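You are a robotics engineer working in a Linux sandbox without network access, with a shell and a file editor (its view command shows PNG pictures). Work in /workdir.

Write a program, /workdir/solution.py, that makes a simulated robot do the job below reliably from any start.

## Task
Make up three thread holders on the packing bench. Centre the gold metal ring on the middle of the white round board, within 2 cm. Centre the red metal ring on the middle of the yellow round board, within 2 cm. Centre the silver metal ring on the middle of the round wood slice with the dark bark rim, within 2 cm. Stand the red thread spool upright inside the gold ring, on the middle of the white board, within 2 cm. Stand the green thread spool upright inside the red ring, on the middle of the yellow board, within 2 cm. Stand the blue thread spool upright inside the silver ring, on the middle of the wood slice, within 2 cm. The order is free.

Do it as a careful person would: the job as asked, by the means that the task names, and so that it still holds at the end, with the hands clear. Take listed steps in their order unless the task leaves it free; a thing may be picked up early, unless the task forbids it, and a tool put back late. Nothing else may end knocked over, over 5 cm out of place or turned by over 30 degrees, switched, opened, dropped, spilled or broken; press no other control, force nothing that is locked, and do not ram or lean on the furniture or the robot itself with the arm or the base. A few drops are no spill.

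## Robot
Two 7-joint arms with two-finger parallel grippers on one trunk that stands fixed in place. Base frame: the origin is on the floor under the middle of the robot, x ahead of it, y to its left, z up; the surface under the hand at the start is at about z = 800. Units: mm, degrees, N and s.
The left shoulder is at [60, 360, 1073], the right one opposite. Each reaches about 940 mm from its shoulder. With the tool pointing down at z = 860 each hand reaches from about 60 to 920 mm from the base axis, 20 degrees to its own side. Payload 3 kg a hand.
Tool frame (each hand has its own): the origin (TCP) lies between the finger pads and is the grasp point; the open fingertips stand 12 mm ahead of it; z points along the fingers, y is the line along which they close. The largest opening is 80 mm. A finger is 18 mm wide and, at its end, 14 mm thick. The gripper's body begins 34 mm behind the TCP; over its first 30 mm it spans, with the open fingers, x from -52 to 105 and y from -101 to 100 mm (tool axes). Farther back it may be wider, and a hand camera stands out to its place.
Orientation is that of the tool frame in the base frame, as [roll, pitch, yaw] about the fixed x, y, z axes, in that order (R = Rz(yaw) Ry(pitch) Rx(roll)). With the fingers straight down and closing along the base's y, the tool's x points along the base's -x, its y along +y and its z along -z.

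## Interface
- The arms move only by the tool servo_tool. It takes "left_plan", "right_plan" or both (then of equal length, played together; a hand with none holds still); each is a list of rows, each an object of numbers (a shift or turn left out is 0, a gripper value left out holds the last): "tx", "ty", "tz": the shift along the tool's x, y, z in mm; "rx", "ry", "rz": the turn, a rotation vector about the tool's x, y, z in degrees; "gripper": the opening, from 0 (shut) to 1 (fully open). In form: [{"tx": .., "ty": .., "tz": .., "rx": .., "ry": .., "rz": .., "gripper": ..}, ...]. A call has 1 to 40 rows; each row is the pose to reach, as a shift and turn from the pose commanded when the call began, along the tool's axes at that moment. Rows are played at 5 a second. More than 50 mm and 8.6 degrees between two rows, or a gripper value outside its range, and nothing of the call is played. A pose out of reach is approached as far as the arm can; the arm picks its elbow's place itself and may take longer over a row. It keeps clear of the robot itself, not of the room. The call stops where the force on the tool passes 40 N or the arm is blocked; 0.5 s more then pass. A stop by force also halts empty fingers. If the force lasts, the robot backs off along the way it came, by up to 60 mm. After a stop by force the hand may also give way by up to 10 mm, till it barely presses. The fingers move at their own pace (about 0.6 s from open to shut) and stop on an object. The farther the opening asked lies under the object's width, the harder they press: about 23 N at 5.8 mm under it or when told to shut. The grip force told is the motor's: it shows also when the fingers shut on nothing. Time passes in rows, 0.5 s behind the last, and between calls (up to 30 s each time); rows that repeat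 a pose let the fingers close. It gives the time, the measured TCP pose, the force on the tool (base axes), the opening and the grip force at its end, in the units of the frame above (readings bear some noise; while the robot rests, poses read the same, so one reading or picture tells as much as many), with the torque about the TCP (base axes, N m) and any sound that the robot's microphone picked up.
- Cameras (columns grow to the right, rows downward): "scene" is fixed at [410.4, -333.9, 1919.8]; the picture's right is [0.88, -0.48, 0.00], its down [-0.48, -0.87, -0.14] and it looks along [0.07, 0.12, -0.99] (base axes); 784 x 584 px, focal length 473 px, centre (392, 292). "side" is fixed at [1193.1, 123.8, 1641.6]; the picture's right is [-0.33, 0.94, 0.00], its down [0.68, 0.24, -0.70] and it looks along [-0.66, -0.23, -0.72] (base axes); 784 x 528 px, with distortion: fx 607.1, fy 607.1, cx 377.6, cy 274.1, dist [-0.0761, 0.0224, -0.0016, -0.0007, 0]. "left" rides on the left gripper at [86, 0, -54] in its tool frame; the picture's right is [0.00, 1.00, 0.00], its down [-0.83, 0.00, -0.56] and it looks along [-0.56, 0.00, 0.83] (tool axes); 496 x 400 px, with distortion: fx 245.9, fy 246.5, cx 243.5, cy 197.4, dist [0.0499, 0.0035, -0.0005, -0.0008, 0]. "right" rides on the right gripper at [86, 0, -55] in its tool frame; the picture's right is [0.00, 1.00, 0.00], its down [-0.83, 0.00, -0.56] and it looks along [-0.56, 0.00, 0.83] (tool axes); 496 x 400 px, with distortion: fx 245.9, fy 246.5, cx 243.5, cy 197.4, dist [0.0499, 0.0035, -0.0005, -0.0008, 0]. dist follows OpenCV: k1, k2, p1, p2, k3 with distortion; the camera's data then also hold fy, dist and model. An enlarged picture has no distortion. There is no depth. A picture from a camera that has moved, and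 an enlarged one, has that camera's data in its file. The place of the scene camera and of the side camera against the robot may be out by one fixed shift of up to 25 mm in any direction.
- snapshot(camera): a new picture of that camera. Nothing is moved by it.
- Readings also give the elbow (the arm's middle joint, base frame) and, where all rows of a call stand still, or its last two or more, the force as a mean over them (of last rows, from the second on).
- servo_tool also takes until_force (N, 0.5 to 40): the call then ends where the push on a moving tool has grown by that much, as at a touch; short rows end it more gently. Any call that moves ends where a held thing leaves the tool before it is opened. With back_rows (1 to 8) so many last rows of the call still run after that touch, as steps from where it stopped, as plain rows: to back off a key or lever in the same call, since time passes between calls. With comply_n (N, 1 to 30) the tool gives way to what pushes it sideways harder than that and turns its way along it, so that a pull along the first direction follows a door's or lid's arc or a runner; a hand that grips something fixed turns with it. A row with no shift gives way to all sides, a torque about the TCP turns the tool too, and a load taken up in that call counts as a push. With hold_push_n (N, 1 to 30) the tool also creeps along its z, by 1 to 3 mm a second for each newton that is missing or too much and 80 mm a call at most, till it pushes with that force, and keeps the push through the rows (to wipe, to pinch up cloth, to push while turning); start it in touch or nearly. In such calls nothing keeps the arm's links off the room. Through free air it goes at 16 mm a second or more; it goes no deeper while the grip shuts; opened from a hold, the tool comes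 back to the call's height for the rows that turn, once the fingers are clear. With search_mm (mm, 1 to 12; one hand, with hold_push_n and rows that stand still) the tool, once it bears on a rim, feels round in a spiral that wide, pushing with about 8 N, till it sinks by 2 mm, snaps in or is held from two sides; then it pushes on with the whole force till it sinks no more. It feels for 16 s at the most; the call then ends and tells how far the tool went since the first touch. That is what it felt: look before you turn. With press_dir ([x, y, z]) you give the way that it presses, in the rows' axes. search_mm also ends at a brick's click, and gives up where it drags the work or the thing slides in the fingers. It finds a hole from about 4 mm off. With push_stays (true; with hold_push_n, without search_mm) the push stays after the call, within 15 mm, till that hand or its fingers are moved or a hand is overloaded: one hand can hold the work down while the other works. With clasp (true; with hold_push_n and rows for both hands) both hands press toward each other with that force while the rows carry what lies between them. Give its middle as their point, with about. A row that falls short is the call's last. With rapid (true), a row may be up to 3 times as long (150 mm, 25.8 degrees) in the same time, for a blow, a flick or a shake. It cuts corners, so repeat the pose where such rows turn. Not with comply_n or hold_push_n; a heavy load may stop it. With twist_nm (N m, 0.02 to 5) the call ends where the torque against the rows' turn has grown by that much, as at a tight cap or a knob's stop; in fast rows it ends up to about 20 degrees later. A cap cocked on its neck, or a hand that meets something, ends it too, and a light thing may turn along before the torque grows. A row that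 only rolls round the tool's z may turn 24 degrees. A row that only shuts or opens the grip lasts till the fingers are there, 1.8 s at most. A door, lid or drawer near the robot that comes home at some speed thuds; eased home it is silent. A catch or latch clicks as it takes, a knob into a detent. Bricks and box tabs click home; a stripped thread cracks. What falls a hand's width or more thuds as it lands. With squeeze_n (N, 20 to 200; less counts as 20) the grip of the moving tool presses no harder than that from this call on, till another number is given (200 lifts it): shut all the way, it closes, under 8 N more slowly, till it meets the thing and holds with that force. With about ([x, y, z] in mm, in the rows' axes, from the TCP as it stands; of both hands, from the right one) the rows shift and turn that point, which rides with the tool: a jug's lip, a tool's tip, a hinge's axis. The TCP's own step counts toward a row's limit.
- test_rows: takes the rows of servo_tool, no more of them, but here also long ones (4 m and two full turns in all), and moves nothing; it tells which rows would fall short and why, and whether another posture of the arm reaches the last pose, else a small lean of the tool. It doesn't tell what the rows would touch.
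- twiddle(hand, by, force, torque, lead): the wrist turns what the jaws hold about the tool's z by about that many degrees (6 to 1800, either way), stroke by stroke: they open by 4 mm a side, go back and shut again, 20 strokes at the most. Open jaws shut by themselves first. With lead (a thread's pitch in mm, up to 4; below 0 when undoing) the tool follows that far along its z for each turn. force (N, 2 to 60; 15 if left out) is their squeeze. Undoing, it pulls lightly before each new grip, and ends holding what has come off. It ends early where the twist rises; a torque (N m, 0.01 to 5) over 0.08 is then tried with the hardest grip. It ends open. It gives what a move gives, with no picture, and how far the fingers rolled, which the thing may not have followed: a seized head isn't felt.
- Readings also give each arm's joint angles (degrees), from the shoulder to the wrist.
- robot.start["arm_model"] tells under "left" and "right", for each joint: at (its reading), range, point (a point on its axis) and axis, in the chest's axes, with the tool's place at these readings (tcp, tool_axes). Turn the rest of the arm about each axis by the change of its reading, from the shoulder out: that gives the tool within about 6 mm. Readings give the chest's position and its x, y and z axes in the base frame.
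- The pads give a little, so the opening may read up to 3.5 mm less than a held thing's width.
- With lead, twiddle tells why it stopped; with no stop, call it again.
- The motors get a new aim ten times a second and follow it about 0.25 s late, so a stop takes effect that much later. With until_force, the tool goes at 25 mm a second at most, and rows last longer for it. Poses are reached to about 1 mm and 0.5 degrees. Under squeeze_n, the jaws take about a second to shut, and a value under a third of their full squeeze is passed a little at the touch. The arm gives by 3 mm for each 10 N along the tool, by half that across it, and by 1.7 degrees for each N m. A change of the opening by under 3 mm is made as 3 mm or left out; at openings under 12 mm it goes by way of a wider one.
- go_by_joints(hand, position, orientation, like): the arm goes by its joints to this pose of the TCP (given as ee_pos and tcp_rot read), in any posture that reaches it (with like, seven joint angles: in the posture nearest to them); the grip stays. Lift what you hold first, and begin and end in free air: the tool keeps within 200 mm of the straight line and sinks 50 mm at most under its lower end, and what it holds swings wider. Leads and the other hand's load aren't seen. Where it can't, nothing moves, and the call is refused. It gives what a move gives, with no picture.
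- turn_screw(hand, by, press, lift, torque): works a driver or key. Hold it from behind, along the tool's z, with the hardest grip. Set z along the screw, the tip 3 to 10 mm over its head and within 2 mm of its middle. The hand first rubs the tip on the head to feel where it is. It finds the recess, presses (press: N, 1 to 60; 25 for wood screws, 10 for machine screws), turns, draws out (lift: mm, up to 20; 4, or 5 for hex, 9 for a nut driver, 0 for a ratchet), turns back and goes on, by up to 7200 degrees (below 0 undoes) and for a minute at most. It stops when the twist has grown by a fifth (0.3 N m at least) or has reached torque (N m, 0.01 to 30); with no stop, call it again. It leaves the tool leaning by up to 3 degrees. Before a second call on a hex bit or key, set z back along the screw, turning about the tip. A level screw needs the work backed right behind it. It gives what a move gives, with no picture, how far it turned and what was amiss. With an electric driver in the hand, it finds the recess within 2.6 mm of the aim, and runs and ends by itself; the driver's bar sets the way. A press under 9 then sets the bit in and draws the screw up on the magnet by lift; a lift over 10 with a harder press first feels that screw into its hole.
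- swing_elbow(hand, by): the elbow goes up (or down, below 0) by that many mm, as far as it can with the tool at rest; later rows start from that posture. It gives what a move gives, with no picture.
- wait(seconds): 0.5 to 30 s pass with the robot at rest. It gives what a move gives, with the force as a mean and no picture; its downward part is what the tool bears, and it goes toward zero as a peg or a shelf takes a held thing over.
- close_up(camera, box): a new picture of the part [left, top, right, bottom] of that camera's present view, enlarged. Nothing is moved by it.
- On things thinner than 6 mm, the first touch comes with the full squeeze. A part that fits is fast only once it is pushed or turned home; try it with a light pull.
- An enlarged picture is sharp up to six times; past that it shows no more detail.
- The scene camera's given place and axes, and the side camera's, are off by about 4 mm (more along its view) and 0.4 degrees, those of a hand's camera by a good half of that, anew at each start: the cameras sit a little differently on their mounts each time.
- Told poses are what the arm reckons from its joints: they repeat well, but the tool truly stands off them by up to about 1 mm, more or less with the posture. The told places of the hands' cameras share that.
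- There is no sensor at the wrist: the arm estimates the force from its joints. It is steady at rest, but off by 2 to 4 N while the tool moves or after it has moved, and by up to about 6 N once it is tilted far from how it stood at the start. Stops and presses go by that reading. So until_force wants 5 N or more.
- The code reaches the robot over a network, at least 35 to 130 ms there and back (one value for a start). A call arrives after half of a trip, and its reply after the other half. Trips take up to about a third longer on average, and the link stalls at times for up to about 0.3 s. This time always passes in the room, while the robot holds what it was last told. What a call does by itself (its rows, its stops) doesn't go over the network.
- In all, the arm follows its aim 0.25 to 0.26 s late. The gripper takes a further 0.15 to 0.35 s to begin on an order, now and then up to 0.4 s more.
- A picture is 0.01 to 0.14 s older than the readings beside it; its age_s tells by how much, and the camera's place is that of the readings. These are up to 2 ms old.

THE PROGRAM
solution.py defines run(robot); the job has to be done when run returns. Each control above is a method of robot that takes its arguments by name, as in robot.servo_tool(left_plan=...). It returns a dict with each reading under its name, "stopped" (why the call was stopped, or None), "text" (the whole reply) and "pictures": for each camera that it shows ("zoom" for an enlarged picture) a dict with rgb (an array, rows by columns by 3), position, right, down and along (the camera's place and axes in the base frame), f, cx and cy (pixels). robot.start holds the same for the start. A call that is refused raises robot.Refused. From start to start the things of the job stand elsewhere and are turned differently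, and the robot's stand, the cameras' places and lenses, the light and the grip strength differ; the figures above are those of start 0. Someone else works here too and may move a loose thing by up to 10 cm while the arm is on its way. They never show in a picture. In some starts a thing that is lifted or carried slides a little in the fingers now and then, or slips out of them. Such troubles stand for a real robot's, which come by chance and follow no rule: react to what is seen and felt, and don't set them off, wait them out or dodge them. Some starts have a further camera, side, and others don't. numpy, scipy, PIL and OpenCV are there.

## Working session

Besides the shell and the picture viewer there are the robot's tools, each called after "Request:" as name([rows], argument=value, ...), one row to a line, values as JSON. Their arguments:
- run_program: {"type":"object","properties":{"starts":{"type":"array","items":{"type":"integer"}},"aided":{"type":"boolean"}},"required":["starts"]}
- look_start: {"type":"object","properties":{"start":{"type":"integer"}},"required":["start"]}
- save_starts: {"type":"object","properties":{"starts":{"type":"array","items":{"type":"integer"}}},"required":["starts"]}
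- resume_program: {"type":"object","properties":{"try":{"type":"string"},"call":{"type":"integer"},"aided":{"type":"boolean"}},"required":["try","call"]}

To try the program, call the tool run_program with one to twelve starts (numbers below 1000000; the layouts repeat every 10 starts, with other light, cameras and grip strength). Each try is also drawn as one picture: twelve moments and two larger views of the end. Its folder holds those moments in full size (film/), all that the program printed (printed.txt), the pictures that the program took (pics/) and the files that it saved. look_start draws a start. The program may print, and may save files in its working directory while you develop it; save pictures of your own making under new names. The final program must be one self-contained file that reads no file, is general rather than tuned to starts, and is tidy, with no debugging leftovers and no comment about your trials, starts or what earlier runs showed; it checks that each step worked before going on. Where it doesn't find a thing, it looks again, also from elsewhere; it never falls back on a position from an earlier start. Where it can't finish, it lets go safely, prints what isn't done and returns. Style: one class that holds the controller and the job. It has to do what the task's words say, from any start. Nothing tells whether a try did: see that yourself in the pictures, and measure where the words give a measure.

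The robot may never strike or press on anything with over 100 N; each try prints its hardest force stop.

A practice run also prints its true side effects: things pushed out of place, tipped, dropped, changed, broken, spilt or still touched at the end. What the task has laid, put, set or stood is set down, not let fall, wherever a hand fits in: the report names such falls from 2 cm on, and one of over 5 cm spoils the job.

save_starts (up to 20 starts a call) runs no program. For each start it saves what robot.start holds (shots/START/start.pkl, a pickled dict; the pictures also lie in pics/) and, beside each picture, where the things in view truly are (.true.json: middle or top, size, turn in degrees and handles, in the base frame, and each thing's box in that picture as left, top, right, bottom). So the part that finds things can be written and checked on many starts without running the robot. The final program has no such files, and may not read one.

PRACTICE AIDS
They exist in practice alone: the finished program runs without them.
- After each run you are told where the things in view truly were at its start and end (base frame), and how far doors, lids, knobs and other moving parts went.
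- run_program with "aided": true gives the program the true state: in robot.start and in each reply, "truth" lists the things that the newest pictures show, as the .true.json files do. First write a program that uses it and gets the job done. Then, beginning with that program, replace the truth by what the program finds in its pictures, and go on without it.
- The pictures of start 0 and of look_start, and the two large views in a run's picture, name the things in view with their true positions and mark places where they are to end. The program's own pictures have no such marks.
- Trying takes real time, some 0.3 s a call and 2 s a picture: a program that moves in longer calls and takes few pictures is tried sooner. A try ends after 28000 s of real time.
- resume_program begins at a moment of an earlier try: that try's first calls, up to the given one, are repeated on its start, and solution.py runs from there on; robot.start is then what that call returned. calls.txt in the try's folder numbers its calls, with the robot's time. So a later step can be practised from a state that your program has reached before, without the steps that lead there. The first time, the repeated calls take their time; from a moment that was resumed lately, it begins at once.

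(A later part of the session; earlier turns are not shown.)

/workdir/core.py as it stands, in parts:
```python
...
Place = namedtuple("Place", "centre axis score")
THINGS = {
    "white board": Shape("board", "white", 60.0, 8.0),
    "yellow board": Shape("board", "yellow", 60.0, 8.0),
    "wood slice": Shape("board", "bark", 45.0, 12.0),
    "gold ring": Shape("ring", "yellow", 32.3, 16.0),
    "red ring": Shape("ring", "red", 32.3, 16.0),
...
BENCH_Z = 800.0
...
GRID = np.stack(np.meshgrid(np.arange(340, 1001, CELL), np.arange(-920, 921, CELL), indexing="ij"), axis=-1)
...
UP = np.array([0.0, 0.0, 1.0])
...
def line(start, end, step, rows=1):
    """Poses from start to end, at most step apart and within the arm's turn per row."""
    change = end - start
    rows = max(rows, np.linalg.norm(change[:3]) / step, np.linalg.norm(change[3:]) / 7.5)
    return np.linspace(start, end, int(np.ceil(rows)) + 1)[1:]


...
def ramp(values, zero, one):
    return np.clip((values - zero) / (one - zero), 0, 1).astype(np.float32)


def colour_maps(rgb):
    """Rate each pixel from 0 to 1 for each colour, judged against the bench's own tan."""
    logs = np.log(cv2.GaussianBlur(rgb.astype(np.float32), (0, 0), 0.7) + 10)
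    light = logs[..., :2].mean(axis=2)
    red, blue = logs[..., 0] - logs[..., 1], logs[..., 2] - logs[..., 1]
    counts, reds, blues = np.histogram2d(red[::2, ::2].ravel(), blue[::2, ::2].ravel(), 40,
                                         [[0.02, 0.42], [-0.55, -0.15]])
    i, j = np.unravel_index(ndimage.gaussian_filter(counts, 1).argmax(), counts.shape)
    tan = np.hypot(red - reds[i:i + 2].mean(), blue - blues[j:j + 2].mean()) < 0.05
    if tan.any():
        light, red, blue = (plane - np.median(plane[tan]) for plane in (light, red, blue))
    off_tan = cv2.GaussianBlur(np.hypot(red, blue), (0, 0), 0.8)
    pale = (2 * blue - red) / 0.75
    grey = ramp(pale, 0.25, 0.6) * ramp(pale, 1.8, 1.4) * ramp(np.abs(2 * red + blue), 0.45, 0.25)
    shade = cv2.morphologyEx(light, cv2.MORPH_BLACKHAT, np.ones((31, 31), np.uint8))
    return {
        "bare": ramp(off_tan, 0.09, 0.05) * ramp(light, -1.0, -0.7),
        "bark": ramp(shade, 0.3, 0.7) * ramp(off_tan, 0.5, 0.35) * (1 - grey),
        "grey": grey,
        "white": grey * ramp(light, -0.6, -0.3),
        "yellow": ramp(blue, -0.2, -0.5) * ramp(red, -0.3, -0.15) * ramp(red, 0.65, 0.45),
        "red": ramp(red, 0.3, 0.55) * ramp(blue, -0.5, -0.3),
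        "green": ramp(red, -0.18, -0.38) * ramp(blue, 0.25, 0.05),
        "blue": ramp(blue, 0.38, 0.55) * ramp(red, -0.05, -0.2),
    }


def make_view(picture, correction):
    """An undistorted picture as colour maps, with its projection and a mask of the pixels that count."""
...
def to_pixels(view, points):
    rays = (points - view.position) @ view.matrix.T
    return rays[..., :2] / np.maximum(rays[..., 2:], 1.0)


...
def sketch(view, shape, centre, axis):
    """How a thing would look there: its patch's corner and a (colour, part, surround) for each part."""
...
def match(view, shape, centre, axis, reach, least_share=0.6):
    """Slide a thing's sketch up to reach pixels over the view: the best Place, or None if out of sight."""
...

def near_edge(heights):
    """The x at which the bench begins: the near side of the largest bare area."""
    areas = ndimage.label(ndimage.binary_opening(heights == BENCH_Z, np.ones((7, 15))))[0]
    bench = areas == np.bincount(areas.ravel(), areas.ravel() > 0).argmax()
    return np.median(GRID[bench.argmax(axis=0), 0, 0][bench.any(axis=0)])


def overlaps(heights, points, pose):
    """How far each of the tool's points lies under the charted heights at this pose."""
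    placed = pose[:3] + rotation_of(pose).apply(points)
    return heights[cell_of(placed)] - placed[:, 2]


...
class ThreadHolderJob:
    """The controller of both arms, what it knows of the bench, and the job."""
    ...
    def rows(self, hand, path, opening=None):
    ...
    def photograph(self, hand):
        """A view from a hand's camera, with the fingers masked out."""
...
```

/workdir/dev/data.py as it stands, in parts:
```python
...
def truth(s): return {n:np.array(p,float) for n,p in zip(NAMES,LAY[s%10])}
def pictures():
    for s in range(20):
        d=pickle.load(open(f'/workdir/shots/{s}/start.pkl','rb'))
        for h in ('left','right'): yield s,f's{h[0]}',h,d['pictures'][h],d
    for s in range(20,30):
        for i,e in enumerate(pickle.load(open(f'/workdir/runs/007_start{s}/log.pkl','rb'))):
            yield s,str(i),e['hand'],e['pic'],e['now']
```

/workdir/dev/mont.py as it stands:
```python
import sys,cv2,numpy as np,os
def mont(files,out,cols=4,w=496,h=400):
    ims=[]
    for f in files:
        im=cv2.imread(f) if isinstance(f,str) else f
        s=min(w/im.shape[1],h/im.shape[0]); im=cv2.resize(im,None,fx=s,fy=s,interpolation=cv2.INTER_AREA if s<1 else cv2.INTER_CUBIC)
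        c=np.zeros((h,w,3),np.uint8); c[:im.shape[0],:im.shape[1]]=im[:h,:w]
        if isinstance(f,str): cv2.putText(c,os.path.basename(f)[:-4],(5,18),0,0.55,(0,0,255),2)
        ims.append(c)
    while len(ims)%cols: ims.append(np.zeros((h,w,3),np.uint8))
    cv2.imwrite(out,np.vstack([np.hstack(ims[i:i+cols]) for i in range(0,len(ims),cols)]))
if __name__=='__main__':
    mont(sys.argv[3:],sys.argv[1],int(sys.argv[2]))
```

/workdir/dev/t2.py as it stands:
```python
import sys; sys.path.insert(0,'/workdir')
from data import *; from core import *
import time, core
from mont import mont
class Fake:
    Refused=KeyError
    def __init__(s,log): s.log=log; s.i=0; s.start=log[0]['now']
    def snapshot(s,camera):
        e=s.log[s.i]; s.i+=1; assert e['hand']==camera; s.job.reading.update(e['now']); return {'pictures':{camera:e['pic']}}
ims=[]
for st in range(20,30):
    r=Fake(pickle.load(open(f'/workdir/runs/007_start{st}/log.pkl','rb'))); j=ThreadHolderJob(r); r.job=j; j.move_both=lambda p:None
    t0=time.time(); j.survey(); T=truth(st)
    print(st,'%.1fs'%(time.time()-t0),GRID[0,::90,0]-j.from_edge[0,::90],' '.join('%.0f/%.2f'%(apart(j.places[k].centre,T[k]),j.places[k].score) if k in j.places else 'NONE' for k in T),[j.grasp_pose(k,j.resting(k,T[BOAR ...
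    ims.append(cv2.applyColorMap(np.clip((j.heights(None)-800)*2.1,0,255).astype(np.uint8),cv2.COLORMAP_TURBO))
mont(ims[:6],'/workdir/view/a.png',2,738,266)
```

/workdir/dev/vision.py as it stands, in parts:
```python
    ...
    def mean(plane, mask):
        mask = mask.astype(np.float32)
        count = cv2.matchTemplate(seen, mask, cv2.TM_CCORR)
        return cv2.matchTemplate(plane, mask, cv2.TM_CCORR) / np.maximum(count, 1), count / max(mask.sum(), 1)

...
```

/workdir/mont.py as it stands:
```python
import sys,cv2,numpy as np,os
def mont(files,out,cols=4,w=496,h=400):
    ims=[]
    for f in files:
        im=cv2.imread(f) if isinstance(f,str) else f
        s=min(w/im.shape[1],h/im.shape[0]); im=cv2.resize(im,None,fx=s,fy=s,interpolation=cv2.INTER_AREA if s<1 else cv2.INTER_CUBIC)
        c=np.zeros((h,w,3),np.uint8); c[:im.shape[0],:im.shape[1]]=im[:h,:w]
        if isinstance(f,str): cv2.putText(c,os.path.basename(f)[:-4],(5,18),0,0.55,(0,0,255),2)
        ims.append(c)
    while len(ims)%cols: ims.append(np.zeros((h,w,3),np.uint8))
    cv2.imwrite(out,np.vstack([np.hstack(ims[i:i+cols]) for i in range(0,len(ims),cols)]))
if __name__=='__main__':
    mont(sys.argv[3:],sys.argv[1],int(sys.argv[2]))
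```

```bash
cd /workdir; head -c 14000 runs/009_start1/printed.txt
```

```text
RECOVER
  #1 t=2.2 l[8] [ 539.4   60.2 1080.1] w79.9 Fz-0.8 r[8] [ 539.3 -580.3 1079.9] w79.9 Fz1.3  
  #4 t=5.2 l[6] [ 541.7  268.7 1079.6] w79.9 Fz-1.0 r[6] [ 540.7 -341.5 1079.6] w79.9 Fz1.7  
  #7 t=7.3 l[6] [ 540.   480.  1079.6] w79.9 Fz-0.1 r[6] [ 540.   -99.2 1079.6] w79.9 Fz1.4  
    survey edge [505. 505. 505. 505. 505.]
      white board [697.9 -75.2 804. ] s0.90
      yellow board [620.1 105.8 804. ] s0.90
      wood slice [ 569.4 -304.2  806. ] s0.80
      gold ring [ 677.5 -195.7  808. ] s0.70
      red ring [648.6 247.7 808. ] s0.78
      silver ring [ 711.2 -574.4  808. ] s0.75
      red spool [750.6 116.3 821. ] s0.74
      green spool [577.8 354.6 821. ] s0.76
      blue spool [ 700.  -357.2  821. ] s0.79
      yellow spool [694.4 388.  821. ] s0.69
ADVANCE gold ring
  #10 t=15.2 l[3] [ 449.7  521.1 1079.8] w79.9 Fz0.1  
  #11 t=17.9 r[7] [ 677.3 -194.   925.2] w79.9 Fz0.3  
    look #12 gold ring [ 673.4 -192.7  808. ] s0.80
  #13 t=22.0 r[12] [ 677.9 -195.9  924.6] w79.9 Fz1.1  
    look #14 gold ring [ 677.9 -194.8  808. ] s0.82
    calibrate {'right': array([ 1.45844296, -3.15637711,  0.        ])}
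    grasp_pose [ 677.9 -194.8  816.    20.     0. ]
  #15 t=23.8 r[4] [ 678.5 -195.2  925. ] w79.9 Fz-0.6  
    look #16 gold ring [ 676.6 -191.1  808. ] s0.83
    grasp_pose [ 676.6 -191.1  816.    20.     0. ]
  #17 t=25.4 r[3] [ 675.  -191.   856.3] w79.9 Fz1.1  
    look #18 gold ring [ 676.7 -191.6  808. ] s0.86
  #19 t=26.4 r[1] [ 677.5 -192.5  856.3] w79.9 Fz0.8  
  #20 t=28.8 r[9] [ 676.8 -190.8  816.1] w79.9 Fz1.1  
  #22 t=30.7 r[3] [ 677.  -191.3  816.3] w64.1 Fz0.3  
  #23 t=33.8 r[12] [696.3 -70.6 849.3] w64.1 Fz-1.2  
      TRUE wire coil [676.0, -191.0, 808.0] -> [695.0, -71.0, 841.0] tilt 1 in-hand [1.3 0.1 8.3]
    measure_held (array([-1. ,  0.4,  9.8]), array([ 0.07,  0.  , -1.  ]))
    aim #24 white board [695.6 -70.2 804. ] s0.95
  #25 t=35.2 r[1] [695.1 -70.1 849.3] w64.1 Fz-0.4  
  #26 t=38.0 r[11] [695.  -71.1 824. ] w64.1 Fz2.0  
      TRUE wire coil [695.0, -71.0, 841.0] -> [694.0, -71.0, 816.0] tilt 0 in-hand [0.9 0.4 8. ]
  #27 t=39.2 r[3] [695.  -71.  823.2] w79.9 Fz-0.4  
  #28 t=40.9 r[5] [694.1 -70.7 924.7] w79.9 Fz0.3  
    look #29 gold ring [694.5 -71.6 816. ] s0.71, white board [695.9 -70.9 804. ] s0.93
ADVANCE red ring
  #30 t=44.3 r[12] [ 448.2 -519.6 1079.6] w79.9 Fz-0.2  
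  #31 t=47.5 l[9] [646.9 249.  925.7] w79.9 Fz-1.2  
    look #32 red ring [648.  248.3 808. ] s0.82
  #33 t=51.1 l[13] [649.  247.8 925.2] w79.9 Fz-0.1  
    look #34 red ring [649.9 252.5 808. ] s0.83
    calibrate {'right': array([ 1.45844296, -3.15637711,  0.        ]), 'left': array([-2.93750856, -1.35214582,  0.        ])}
    grasp_pose [649.9 252.5 816.    0.    0. ]
  #35 t=54.2 l[7] [650.1 251.5 924. ] w79.9 Fz-1.1  
    look #36 red ring [646.5 251.7 808. ] s0.82
    grasp_pose [646.5 251.7 816.    0.    0. ]
  #37 t=55.7 l[3] [647.1 252.2 857.1] w79.9 Fz0.1  
    look #38 red ring [646.5 251.7 808. ] s0.86
  #39 t=56.7 l[1] [646.2 250.8 855.2] w79.9 Fz-0.2  
  #40 t=58.9 l[8] [646.7 252.1 816.2] w79.9 Fz1.0  
  #42 t=60.9 l[3] [646.7 252.1 816.2] w64.1 Fz0.9  
  #43 t=64.3 l[14] [619.8 105.3 850.5] w64.1 Fz-1.0  
      TRUE wire coil [646.0, 252.0, 808.0] -> [619.0, 105.0, 842.0] tilt 1 in-hand [ 0.8 -0.4  8.5]
    measure_held (array([-4.6, -0.1, 11.2]), array([ 0.07, -0.  , -1.  ]))
    aim #44 yellow board [619.5 109.6 804. ] s0.95
  #45 t=65.6 l[1] [615.1 110.1 850.2] w64.1 Fz-0.7  
      TRUE wire coil [619.0, 105.0, 842.0] -> [614.0, 110.0, 842.0] tilt 0 in-hand [ 1.1 -0.1  8.2]
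  #46 t=68.5 l[11] [615.2 110.1 824.1] w64.1 Fz0.6  
      TRUE wire coil [614.0, 110.0, 842.0] -> [615.0, 110.0, 816.0] tilt 0 in-hand [ 0.2 -0.1  8.1]
  #47 t=69.7 l[3] [615.2 110.  824.1] w79.9 Fz0.8  
  #48 t=71.3 l[5] [614.5 109.2 925.1] w79.9 Fz-0.8  
    look #49 red ring [617.1 108.9 816. ] s0.49, yellow board [617.7 109.6 804. ] s0.94
ADVANCE silver ring
    grasp_pose [ 711.2 -574.4  816.     0.     0. ]
  #50 t=75.4 l[11] [ 449.2  520.  1080.9] w79.9 Fz-1.1  
  #51 t=77.5 r[7] [ 711.2 -575.2  926.1] w79.9 Fz0.1  
    look #52 silver ring [ 712.  -568.2  808. ] s0.67
    grasp_pose [ 712.  -568.2  816.     0.     0. ]
  #53 t=79.1 r[3] [ 711.5 -567.7  854.8] w79.9 Fz0.0  
    look #54 silver ring [ 712.  -568.2  808. ] s0.82
  #55 t=80.1 r[1] [ 711.9 -568.4  856.3] w79.9 Fz1.0  
  #56 t=82.5 r[9] [ 712.6 -567.9  816. ] w79.9 Fz0.8  
  #58 t=84.4 r[3] [ 712.3 -568.3  816.3] w64.4 Fz0.7  
  #59 t=90.4 r[26] [ 567.  -300.7  854.9] w64.4 Fz-0.1  
      TRUE wire coil [711.0, -568.0, 808.0] -> [566.0, -301.0, 847.0] tilt 1 in-hand [ 1.  -0.4  7.9]
    measure_held (array([-1.1, -0.8,  9.8]), array([-0.  , -0.01, -1.  ]))
    aim #60 wood slice [ 571.  -299.3  806. ] s0.79
  #61 t=91.8 r[1] [ 569.6 -298.9  854.9] w64.4 Fz-0.7  
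      TRUE wire coil [566.0, -301.0, 847.0] -> [568.0, -299.0, 847.0] tilt 0 in-hand [ 1.6 -0.1  7.9]
  #62 t=95.2 r[12] [ 569.9 -299.   828.4] w64.4 Fz1.1 stopped in row 12 (right hand): the force on the tool changed by as much as 
      TRUE wire coil [568.0, -299.0, 847.0] -> [568.0, -299.0, 820.0] tilt 0 in-hand [1.9 0.  8.4]
  #63 t=96.7 r[3] [ 570.  -299.   828.4] w64.4 Fz0.8 stopped in row 3 (right hand): the force on the tool changed by as much as  
  #64 t=97.9 r[3] [ 569.9 -299.   828.3] w79.9 Fz0.2  
  #65 t=99.3 r[4] [ 569.5 -299.5  924.4] w79.9 Fz-1.1  
    look #66 silver ring [ 569.4 -299.1  820. ] s0.74, wood slice [ 571.8 -299.3  806. ] s0.71
ADVANCE red spool
    grasp_pose [747.7 120.5 833.    0.    0. ]
  #67 t=101.7 r[7] [ 450.8 -518.8 1080.7] w79.9 Fz-0.2  
  #68 t=105.5 l[12] [748.2 122.7 925.8] w51.8 Fz-0.7  
    look #69 red spool [746.9 120.5 821. ] s0.73
    grasp_pose [746.9 120.5 833.    0.    0. ]
  #70 t=107.8 l[3] [746.3 119.2 872.1] w51.8 Fz0.1  
    look #71 red spool [746.9 120.5 821. ] s0.87
  #72 t=108.9 l[1] [746.4 120.2 873.1] w51.8 Fz-0.6  
  #73 t=111.3 l[9] [747.4 120.7 833.3] w51.8 Fz0.1  
  #75 t=113.6 l[3] [747.5 120.8 833.4] w29.5 Fz0.0  
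  #76 t=117.9 l[18] [696.3 -71.  871. ] w29.5 Fz-0.8  
      TRUE thread spool [746.0, 121.0, 821.0] -> [695.0, -71.0, 859.0] tilt 0 in-hand [ 1.3  0.  12. ]
    measure_held (array([-0. , -0.4, 12.4]), array([-0., -0., -1.]))
    aim #77 white board [695.7 -70.4 804. ] s0.95, gold ring [695.1 -71.4 816. ] s0.72
  #78 t=119.4 l[1] [695.  -70.7 871. ] w29.5 Fz-0.9  
  #79 t=122.8 l[14] [695.1 -71.2 841.1] w29.5 Fz0.3 stopped in row 14 (left hand): the force on the tool changed by as much as  
      TRUE thread spool [695.0, -71.0, 859.0] -> [694.0, -71.0, 829.0] tilt 0 in-hand [ 1.1  0.2 12.1]
  #80 t=124.5 l[4] [695.7 -71.2 841. ] w29.5 Fz0.0 stopped in row 4 (left hand): the force on the tool changed by as much as w 
  #81 t=125.8 l[3] [695.6 -71.2 840.9] w52.6 Fz-0.5  
  #82 t=127.2 l[4] [696.  -71.  924.8] w52.6 Fz-1.1  
    look #83 red spool [695.8 -72.3 829. ] s0.67, white board [695.7 -71.2 804. ] s0.92
ADVANCE green spool
    grasp_pose [574.5 357.1 833.    0.    0. ]
  #84 t=131.2 l[10] [574.1 357.6 924.3] w52.6 Fz-0.9  
    look #85 green spool [574.5 356.3 821. ] s0.85
    grasp_pose [574.5 356.3 833.    0.    0. ]
  #86 t=132.8 l[3] [574.8 355.7 872.6] w52.6 Fz0.1  
    look #87 green spool [575.2 356.9 821. ] s0.92
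  #88 t=133.9 l[1] [575.5 357.2 872.8] w52.6 Fz-0.1  
  #89 t=136.3 l[8] [575.1 357.3 833.5] w52.6 Fz-0.2  
  #91 t=138.4 l[3] [574.9 357.2 833.4] w29.5 Fz-0.6  
  #92 t=143.2 l[21] [617.6 110.1 871.3] w29.5 Fz-1.1  
      TRUE thread spool [574.0, 357.0, 821.0] -> [617.0, 110.0, 859.0] tilt 0 in-hand [ 0.6 -0.1 12.3]
    measure_held (array([-1. , -0.9, 12.4]), array([ 0.,  0., -1.]))
    aim #93 yellow board [617.7 109.6 804. ] s0.95, red ring [616.4 109.5 816. ] s0.68
  #94 t=144.7 l[1] [615.2 109.5 871.7] w29.5 Fz-1.3  
  #95 t=148.4 l[15] [615.9 109.9 841.4] w29.5 Fz-0.9 stopped in row 15 (left hand): the force on the tool changed by as much as  
      TRUE thread spool [617.0, 110.0, 859.0] -> [615.0, 110.0, 829.0] tilt 0 in-hand [ 0.9  0.1 12.4]
  #96 t=149.8 l[4] [616.  109.9 841.4] w29.5 Fz-0.6 stopped in row 4 (left hand): the force on the tool changed by as much as w 
  #97 t=151.4 l[3] [616.  109.9 841.4] w52.6 Fz-1.1  
  #98 t=152.9 l[4] [615.3 109.9 924.6] w52.6 Fz-0.5  
    look #99 green spool [616.1 109.  829. ] s0.83, yellow board [618.6 108.8 804. ] s0.92
ADVANCE blue spool
    grasp_pose [ 703.3 -352.5  833.     0.     0. ]
  #100 t=158.9 l[11] [ 448.6  520.7 1078.3] w52.6 Fz-0.5  
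  #101 t=161.3 r[8] [ 702.8 -352.2  924.6] w51.8 Fz-0.3  
    look #102 blue spool [ 700.9 -351.8  821. ] s0.88
    grasp_pose [ 700.9 -351.8  833.     0.     0. ]
  #103 t=162.8 r[3] [ 701.  -352.4  874.3] w51.8 Fz0.6  
    look #104 blue spool [ 700.9 -351.2  821. ] s0.91
  #105 t=163.9 r[1] [ 701.2 -351.4  872.9] w51.8 Fz1.2  
  #106 t=166.1 r[8] [ 701.3 -351.5  832.1] w51.8 Fz0.3  
  #108 t=167.9 r[3] [ 701.4 -351.4  832.2] w28.1 Fz0.3  
  #109 t=171.2 r[13] [ 570.2 -298.4  874.1] w28.1 Fz-0.9  
      TRUE thread spool [700.0, -351.0, 821.0] -> [569.0, -298.0, 863.0] tilt 0 in-hand [ 1.2  0.4 11.1]
    measure_held (array([-0.7, -0.5, 12.7]), array([-0.07,  0.  , -1.  ]))
    aim #110 wood slice [ 571.8 -299.3  806. ] s0.63, silver ring [ 569.4 -299.1  820. ] s0.81
  #111 t=172.7 r[1] [ 569.3 -298.6  874.3] w28.1 Fz-1.0  
  #112 t=176.3 r[14] [ 569.5 -298.7  844.3] w28.1 Fz1.4 stopped in row 14 (right hand): the force on the tool changed by as much as 
      TRUE thread spool [569.0, -298.0, 863.0] -> [568.0, -299.0, 833.0] tilt 0 in-hand [ 1.5 -0.3 11.3]
  #113 t=177.3 r[2] [ 569.6 -298.7  844.2] w28.1 Fz5.7  
  #114 t=179.0 r[3] [ 568.8 -298.7  841.2] w52.2 Fz0.4  
  #115 t=180.4 r[4] [ 568.1 -298.8  925. ] w52.2 Fz-1.0  
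    look #116 blue spool [ 570.3 -299.1  833. ] s0.89, wood slice [ 571.8 -299.3  806. ] s0.68
  #117 t=184.5 l[11] [ 540.2   59.8 1079.8] w79.9 Fz-0.6 r[11] [ 539.4 -579.2 1081.2] w79.9 Fz1.4  
  #120 t=186.7 l[6] [ 539.3  269.8 1079.3] w79.9 Fz-0.2 r[6] [ 541.  -340.6 1080. ] w79.9 Fz0.3  
  #123 t=188.9 l[6] [ 540.   480.3 1081.1] w79.9 Fz-0.6 r[6] [ 539.7  -99.6 1079.6] w79.9 Fz-1.1  
  #126 t=202.2 l[4] [ 640.1  600.8 1080.8] w79.9 Fz0.3 r[4] [6.4010e+02 4.0000e-01 1.0815e+03] w79.9 Fz0.1  
  #129 t=204.1 l[5] [ 638.7  379.8 1078. ] w79.9 Fz-1.6 r[5] [ 640.2 -220.7 1079.2] w79.9 Fz-1.1  
  #132 t=206.3 l[6] [ 640.5  160.5 1080.9] w79.9 Fz-1.5 r[6] [ 641.2 -459.5 1081.2] w79.9 Fz1.3  
  #135 t=209.4 l[6] [ 639.1  -19.3 1080.3] w79.9 Fz-0.5 r[6] [ 638.9 -698.9 1081.3] w79.9 Fz0.2  
  #138 t=242.5 l[7] [ 620.9   97.6 1079.9] w79.9 Fz-0.2 r[7] [ 620.2 -561.  1079.3] w79.9 Fz0.2  
  #141 t=245.4 l[6] [ 618.6  319.9 1079.8] w79.9 Fz-1.1 r[6] [ 619.6 -321.6 1079.9] w79.9 Fz-0.5  
  #144 t=247.7 l[6] [ 619.3  541.7 1081. ] w79.9 Fz-0.5 r[6] [ 618.4  -78.3 1080.5] w79.9 Fz-0.5  
    survey edge [440. 440. 440. 440. 440.]
      white board [696.8 -72.  804. ] s0.88
      yellow board [618.9 108.6 804. ] s0.89
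      wood slice [ 570.7 -300.3  806. ] s0.71
      yellow spool [691.5 388.8 821. ] s0.62
      silver ring [ 569.  -300.5  820. ] s0.61
      red spool [696.2 -73.3 829. ] s0.64
      green spool [616.5 108.7 829. ] s0.72
      blue spool [ 569.3 -300.4  833. ] s0.83
  #147 t=281.6 l[11] [ 450.3  519.5 1079. ] w79.9 Fz-0.8 r[11] [ 451.5 -519.3 1079.1] w79.9 Fz-0.5  
Not done: gold ring, red ring, red spool, green spool
cpu 136 real 475
```

View /workdir/runs/009_start1/film.png

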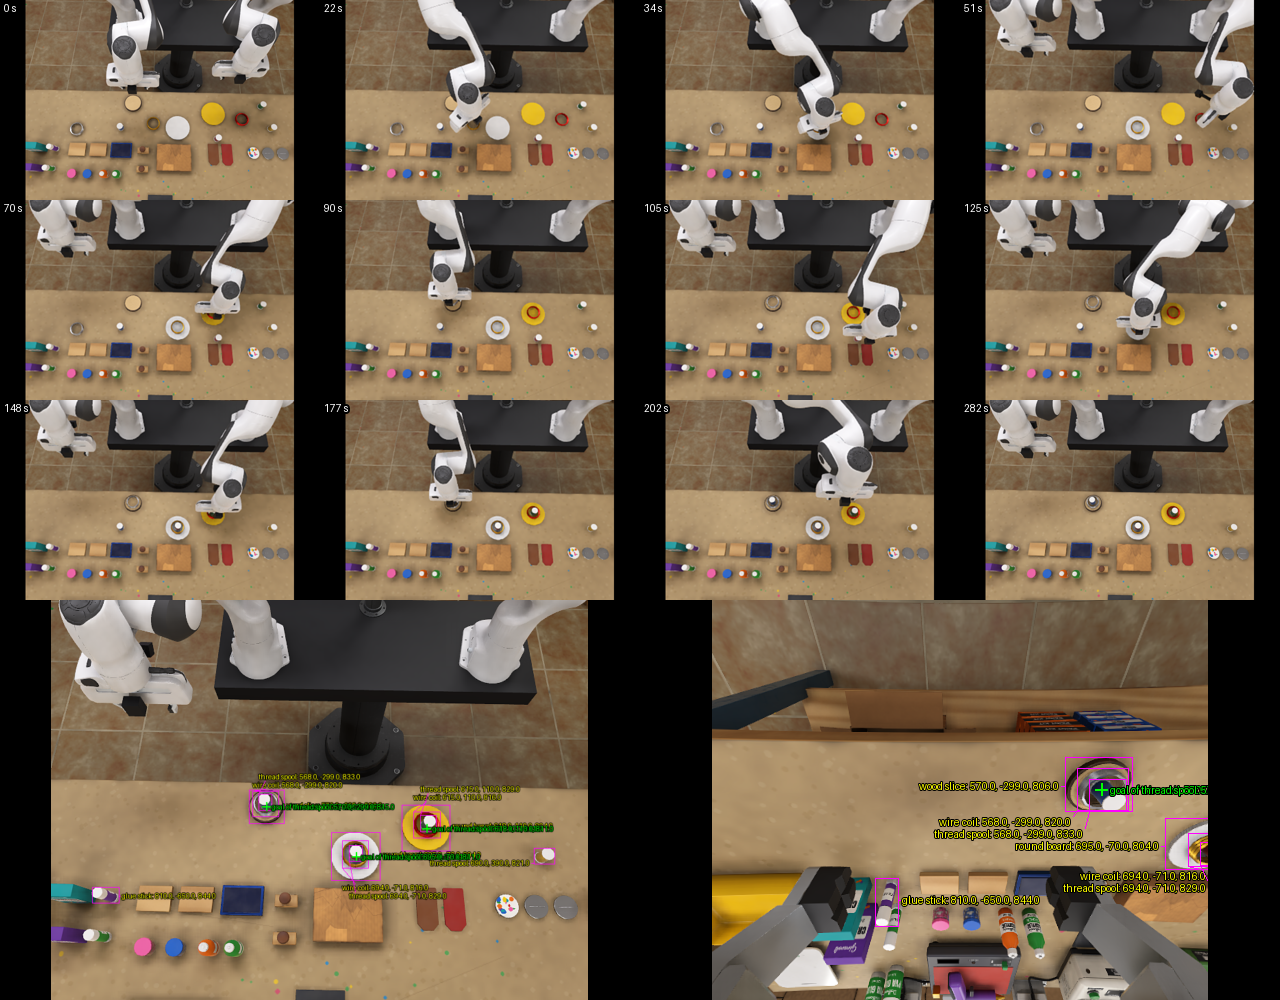

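```bash
cd /workdir; cat > dev/crop.py <<'EOF'
import sys; sys.path.insert(0,'/workdir')
import pickle
from core import *
from mont import mont
def load(run): return {e['n']:e for e in pickle.load(open(f'/workdir/runs/{run}/log.pkl','rb'))['log']}
def viewof(e):
    j=ThreadHolderJob(type('R',(),dict(start=e['reading'],snapshot=lambda s,camera:{'pictures':{camera:e['pic']}}))())
    j.camera_errors=e['err']; j.places={k:Place(*v) for k,v in e['places'].items()}
    j.from_edge=GRID[...,0]-505
    if e['held']: j.held=SimpleNamespace(**e['held'])
    return j,j.photograph(e['hand'])
def undist(e):
    p=e['pic']; K=np.array([[p['f'],0,p['cx']],[0,p.get('fy',p['f']),p['cy']],[0,0,1]])
    return cv2.undistort(np.ascontiguousarray(p['rgb']),K,np.array(p['dist'],float))[...,::-1].copy()
def crop(im,v,c,r=70):
    px=to_pixels(v,np.array(c,float)); d=v.matrix[2]@(np.array(c)-v.position); h=int(r*v.focal/d)
    return cv2.getRectSubPix(im,(2*h,2*h),(float(px[0]),float(px[1])))
def g(m): return cv2.cvtColor((m*255).astype(np.uint8),cv2.COLOR_GRAY2BGR)
if __name__=='__main__':
    L=load('009_start1'); ims=[]
    for n,name,c in [(44,'red ring',(614,110,842)),(49,'red ring',(615,110,816)),(99,'red ring',(615,110,816)),(118,'red ring',(615,110,816)),(121,'red ring',(615,110,816)),(29,'gold ring',(694,-71,816)),(83,'gold ring',(694,-71,816)),(118,'gold ring',(694,-71,816)),(125,'gold ring',(694,-71,816))]:
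        j,v=viewof(L[n]); im=undist(L[n])
        print(n,match(v,THINGS[name],np.array(c,float),UP,8))
        ims.append([crop(im,v,c),crop(g(v.maps[THINGS[name].colour]),v,c)])
    mont([i[0] for i in ims]+[i[1] for i in ims],'/workdir/view/a.png',9,200,200)
EOF
python3 dev/crop.py
```

```text
44 Place(centre=array([619.00210199, 106.78916751, 842.        ]), axis=array([0., 0., 1.]), score=0.6070373058319092)
49 Place(centre=array([616.69904226, 109.23209232, 816.        ]), axis=array([0., 0., 1.]), score=0.493399977684021)
99 Place(centre=array([617.54560019, 109.23825874, 816.        ]), axis=array([0., 0., 1.]), score=0.4088728427886963)
118 Place(centre=array([616.60094537, 108.68301607, 816.        ]), axis=array([0., 0., 1.]), score=0.18841303884983063)
121 Place(centre=array([616.61140683, 109.58526681, 816.        ]), axis=array([0., 0., 1.]), score=0.25670820474624634)
29 Place(centre=array([694.25563447, -71.698093  , 816.        ]), axis=array([0., 0., 1.]), score=0.7122188210487366)
83 Place(centre=array([695.67869406, -71.7561244 , 816.        ]), axis=array([0., 0., 1.]), score=0.4726075828075409)
118 Place(centre=array([696.02826479, -74.63066221, 816.        ]), axis=array([0., 0., 1.]), score=0.2941366732120514)
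125 Place(centre=array([696.01290789, -72.54456225, 816.        ]), axis=array([0., 0., 1.]), score=0.3986035883426666)
```

View /workdir/view/a.png

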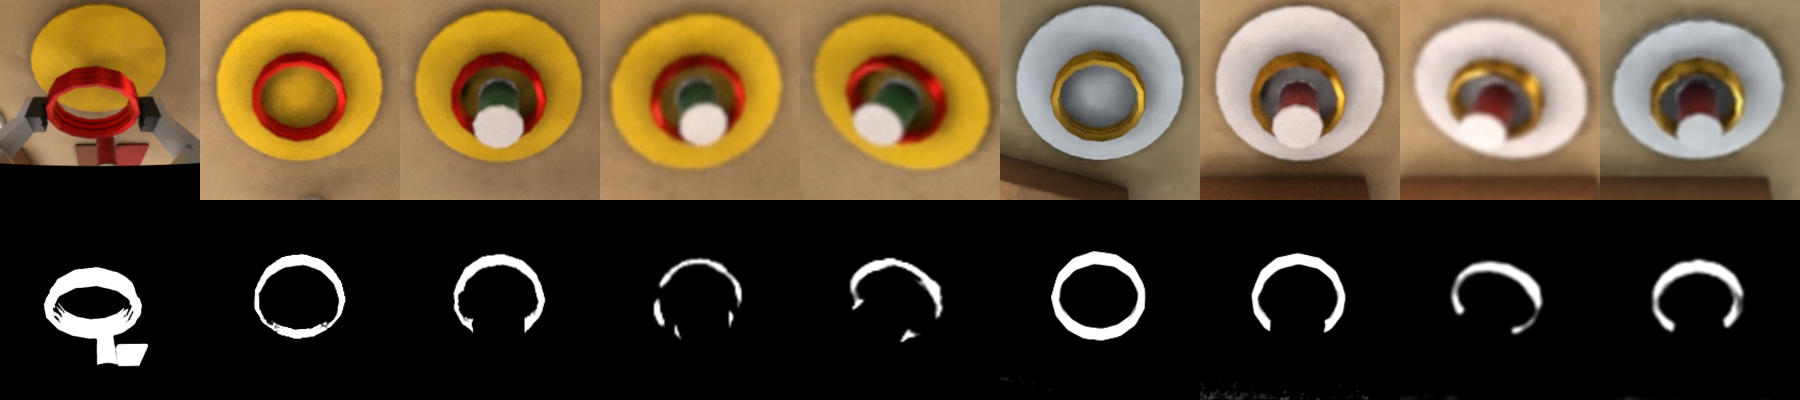

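```bash
cd /workdir; cat > dev/c3.py <<'EOF'
from crop import *
import matplotlib; matplotlib.use('Agg'); import matplotlib.pyplot as plt
EOF
python3 dev/c3.py; cat > dev/c3.py <<'EOF'
from crop import *
from data import *
import core
def planes(rgb):
    logs = np.log(cv2.GaussianBlur(rgb.astype(np.float32), (0, 0), 0.7) + 10)
    light = logs[..., :2].mean(axis=2)
    red, blue = logs[..., 0] - logs[..., 1], logs[..., 2] - logs[..., 1]
    counts, reds, blues = np.histogram2d(red[::2, ::2].ravel(), blue[::2, ::2].ravel(), 40,[[0.02, 0.42], [-0.55, -0.15]])
    i, j = np.unravel_index(ndimage.gaussian_filter(counts, 1).argmax(), counts.shape)
    tan = np.hypot(red - reds[i:i + 2].mean(), blue - blues[j:j + 2].mean()) < 0.05
    return [p-np.median(p[tan]) for p in (light,red,blue)]
can=np.full((800,800,3),255,np.uint8)
def plot(r,b,col):
    x=((r+0.5)*320).astype(int).clip(0,799); y=((0.6-b)*320).astype(int).clip(0,799); can[y,x]=col
def pts(v,pl,name,c,col,every=1):
    d=sketch(v,THINGS[name],np.array(c,float),UP)
    if not d: return
    m=np.argwhere(d[1][0][1])+d[0][::-1]
    m=m[(m>=0).all(1)&(m[:,0]<400)&(m[:,1]<496)]; m=m[v.seen[m[:,0],m[:,1]]>0][::every]
    plot(pl[1][m[:,0],m[:,1]],pl[2][m[:,0],m[:,1]],col)
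for s,tag,h,pic,now in pictures():
    if s<20 or int(tag)>5: continue
    v=make_view(pic,np.zeros(3)); pl=planes(undist({'pic':pic})[...,::-1]); T=truth(s)
    for name,col in (('yellow board',(0,220,220)),('gold ring',(0,140,0)),('red ring',(200,120,255))):
        f=match(v,THINGS[name],np.r_[T[name],804 if 'board' in name else 808],UP,8)
        if f: pts(v,pl,name,f.centre,col,3)
L=load('009_start1')
for n in (49,77,93,118,121):
    j,v=viewof(L[n]); pl=planes(undist(L[n])[...,::-1]); pts(v,pl,'red ring',(616.6,109.2,816),(0,0,200))
for t in np.arange(-0.5,2.1,0.5):
    cv2.line(can,(int((t+.5)*320),0),(int((t+.5)*320),799),(180,180,180)); cv2.putText(can,str(t),(int((t+.5)*320),12),0,.5,(0,0,0))
for t in np.arange(-1.5,0.6,0.5):
    cv2.line(can,(0,int((.6-t)*320)),(799,int((.6-t)*320)),(180,180,180)); cv2.putText(can,str(t),(0,int((.6-t)*320)),0,.5,(0,0,0))
cv2.imwrite('/workdir/view/a.png',can)
EOF
python3 dev/c3.py
```

```text
Traceback (most recent call last):
  File "/workdir/dev/c3.py", line 2, in <module>
    import matplotlib; matplotlib.use('Agg'); import matplotlib.pyplot as plt
    ^^^^^^^^^^^^^^^^^
ModuleNotFoundError: No module named 'matplotlib'
```

View /workdir/view/a.png

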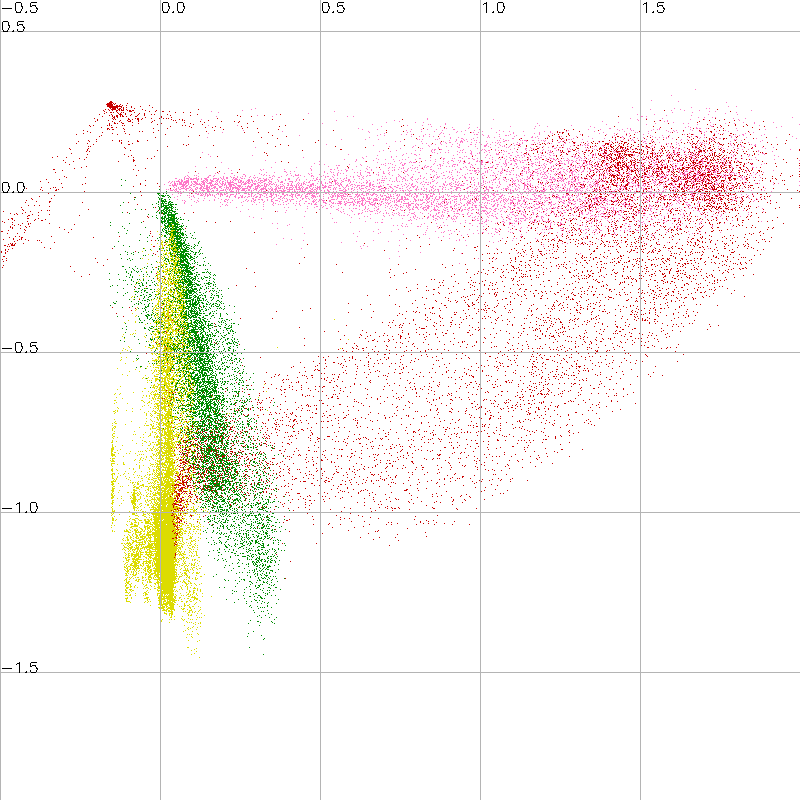

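```bash
cd /workdir; python3 - <<'EOF'
s=open('core.py').read()
s=s.replace('''"red": ramp(red, 0.3, 0.55) * ramp(blue, -0.5, -0.3),''','''"red": ramp(red + 0.1 * blue, 0.3, 0.55),''')
a=s.index('def near_edge'); b=s.index('def overlaps')
s=s[:a]+'''def near_edge(heights):
    """The x at which the bench begins: the start of the longest run of mostly bare rows."""
    runs = ndimage.label((heights == BENCH_Z)[:, np.abs(GRID[0, :, 1]) < 750].mean(axis=1) > 0.55)[0]
    return GRID[np.argmax(runs == np.bincount(runs, runs > 0).argmax()), 0, 0]


'''+s[b:]
open('core.py','w').write(s)
EOF
cat > dev/c4.py <<'EOF'
from crop import *
import core, itertools
L=load('009_start1')
cases=[(16,'gold ring',(676,-191,808)),(18,'gold ring',(676,-191,808)),(21,'gold ring',(676,-191,808)),(24,'gold ring',(695,-71,841)),(29,'gold ring',(694,-71,816)),(36,'red ring',(646,252,808)),(38,'red ring',(646,252,808)),(41,'red ring',(646,252,808)),(44,'red ring',(619,105,842)),(49,'red ring',(615,110,816)),(52,'silver ring',(711,-568,808)),(54,'silver ring',(711,-568,808)),(57,'silver ring',(711,-568,808)),(60,'silver ring',(566,-301,847)),(66,'silver ring',(568,-299,820))]
V=[viewof(L[n])[1] for n,_,_ in cases]
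res=[]
for r,b,h in itertools.product((31.5,32.3,33,34),(26,27,28),(13,14.5,16,17.5)):
    core.RING_BORE=b
    f=[match(v,THINGS[nm]._replace(radius=r,height=h),np.array(c,float),UP,14) for v,(n,nm,c) in zip(V,cases)]
    res.append((np.mean([x.score for x in f]),r,b,h,[round(x.score,2) for x in f],[tuple((x.centre-c[2])[:2].round(1)) for x,c in zip(f,cases)]))
res.sort(reverse=True)
for x in res[:8]: print(x[:5])
print(np.array(res[0][5]).T)
print([x for x in res if x[1:4]==(32.3,27,16)][0][:5])
ims=[]
for v,(n,nm,c) in zip(V,cases):
    core.RING_BORE=27
    f=match(v,THINGS[nm],np.array(c,float),UP,14); im=undist(L[n]); d=sketch(v,THINGS[nm],f.centre,UP)
    im=cv2.resize(im,None,fx=3,fy=3,interpolation=cv2.INTER_CUBIC)
    cs,_=cv2.findContours(cv2.resize(d[1][0][1].astype(np.uint8),None,fx=3,fy=3,interpolation=0),cv2.RETR_LIST,1,offset=tuple(map(int,d[0]*3)))
    cv2.drawContours(im,cs,-1,(255,255,0),1)
    px=to_pixels(v,f.centre)*3; hh=int(3*50*v.focal/(v.matrix[2]@(f.centre-v.position)))
    ims.append(cv2.getRectSubPix(im,(2*hh,2*hh),tuple(map(float,px))))
mont(ims,'/workdir/view/a.png',5,320,320)
EOF
python3 dev/c4.py; python3 dev/t2.py
```

```text
(np.float64(0.8584333419799804), 31.5, 27, 14.5, [0.85, 0.89, 0.86, 0.87, 0.8, 0.84, 0.88, 0.91, 0.89, 0.86, 0.73, 0.9, 0.87, 0.9, 0.84])
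(np.float64(0.8563967267672221), 31.5, 26, 13, [0.88, 0.9, 0.83, 0.83, 0.78, 0.88, 0.9, 0.87, 0.88, 0.87, 0.81, 0.9, 0.82, 0.83, 0.86])
(np.float64(0.8535996238390605), 32.3, 26, 13, [0.88, 0.91, 0.86, 0.84, 0.72, 0.89, 0.92, 0.94, 0.88, 0.84, 0.74, 0.88, 0.87, 0.86, 0.78])
(np.float64(0.8512153108914693), 31.5, 26, 14.5, [0.85, 0.89, 0.83, 0.85, 0.75, 0.87, 0.9, 0.9, 0.85, 0.85, 0.79, 0.91, 0.84, 0.85, 0.84])
(np.float64(0.8478813370068868), 31.5, 27, 13, [0.85, 0.88, 0.84, 0.84, 0.84, 0.84, 0.86, 0.84, 0.87, 0.86, 0.76, 0.89, 0.82, 0.87, 0.86])
(np.float64(0.8402185837427775), 32.3, 27, 13, [0.85, 0.88, 0.86, 0.85, 0.78, 0.83, 0.87, 0.9, 0.86, 0.82, 0.68, 0.86, 0.88, 0.91, 0.77])
(np.float64(0.8365249276161194), 31.5, 27, 16, [0.85, 0.87, 0.82, 0.86, 0.77, 0.82, 0.87, 0.89, 0.83, 0.85, 0.71, 0.88, 0.86, 0.86, 0.82])
(np.float64(0.8280692140261332), 32.3, 27, 14.5, [0.84, 0.87, 0.85, 0.87, 0.74, 0.82, 0.87, 0.92, 0.86, 0.82, 0.66, 0.84, 0.86, 0.86, 0.75])
[[ 0.3  0.2  0.1  1.2 -0.5  0.   0.   0.7  2.  -0.   1.7  0.7  1.3  0.6
   1.6]
 [-0.7 -0.5 -0.4  0.4 -1.  -0.8  0.  -0.  -0.  -0.8  0.  -0.  -0.  -0.4
  -0. ]]
(np.float64(0.7983612815539042), 32.3, 27, 16, [0.82, 0.85, 0.8, 0.83, 0.71, 0.83, 0.86, 0.88, 0.81, 0.8, 0.64, 0.8, 0.82, 0.81, 0.71])
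20 4.0s [505. 505. 505. 505. 505.] 3/0.70 3/0.92 4/0.77 3/0.91 1/0.73 2/0.77 3/0.77 3/0.81 3/0.78 3/0.73 [0.0, 0.0, 0.0, 0.0, 0.0, 0.0]
21 3.8s [500. 500. 500. 500. 500.] 3/0.71 4/0.86 5/0.77 5/0.87 3/0.79 4/0.81 4/0.76 5/0.79 4/0.77 5/0.71 [20.0, 0.0, 0.0, 0.0, 0.0, 0.0]
22 3.5s [505. 505. 505. 505. 505.] 2/0.70 2/0.90 2/0.78 1/0.91 3/0.69 3/0.80 4/0.74 2/0.86 2/0.77 3/0.71 [0.0, 0.0, 0.0, -10.0, 0.0, 0.0]
23 4.6s [505. 505. 505. 505. 505.] 5/0.77 4/0.89 2/0.83 4/0.83 7/0.76 4/0.78 5/0.79 7/0.83 5/0.78 4/0.72 [0.0, 0.0, 0.0, 0.0, 0.0, 0.0]
24 4.9s [500. 500. 500. 500. 500.] 3/0.69 1/0.92 3/0.66 1/0.90 4/0.69 4/0.78 1/0.72 2/0.72 4/0.76 1/0.55 [20.0, 0.0, 0.0, 0.0, 20.0, 0.0]
25 4.5s [500. 500. 500. 500. 500.] 5/0.73 6/0.90 6/0.73 6/0.92 4/0.72 4/0.78 5/0.76 6/0.81 5/0.75 5/0.67 [0.0, 0.0, 0.0, 0.0, 0.0, -10.0]
26 6.0s [505. 505. 505. 505. 505.] 3/0.72 3/0.92 2/0.78 1/0.92 4/0.66 3/0.78 4/0.62 2/0.81 3/0.81 2/0.73 [30.0, 0.0, 0.0, 0.0, 0.0, 0.0]
27 4.5s [505. 505. 505. 505. 505.] 1/0.71 1/0.91 1/0.75 1/0.92 3/0.73 3/0.77 2/0.77 1/0.77 2/0.75 2/0.69 [0.0, 0.0, 0.0, -10.0, 0.0, 0.0]
28 5.5s [505. 505. 505. 505. 505.] 1/0.73 1/0.91 2/0.74 1/0.90 4/0.71 3/0.78 0/0.76 1/0.81 2/0.76 2/0.71 [0.0, 0.0, 0.0, 0.0, 0.0, -30.0]
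29 4.0s [500. 500. 500. 500. 500.] 5/0.72 5/0.92 4/0.79 5/0.90 5/0.69 6/0.77 6/0.79 6/0.85 6/0.78 5/0.71 [0.0, 0.0, 0.0, 10.0, 0.0, 0.0]
```

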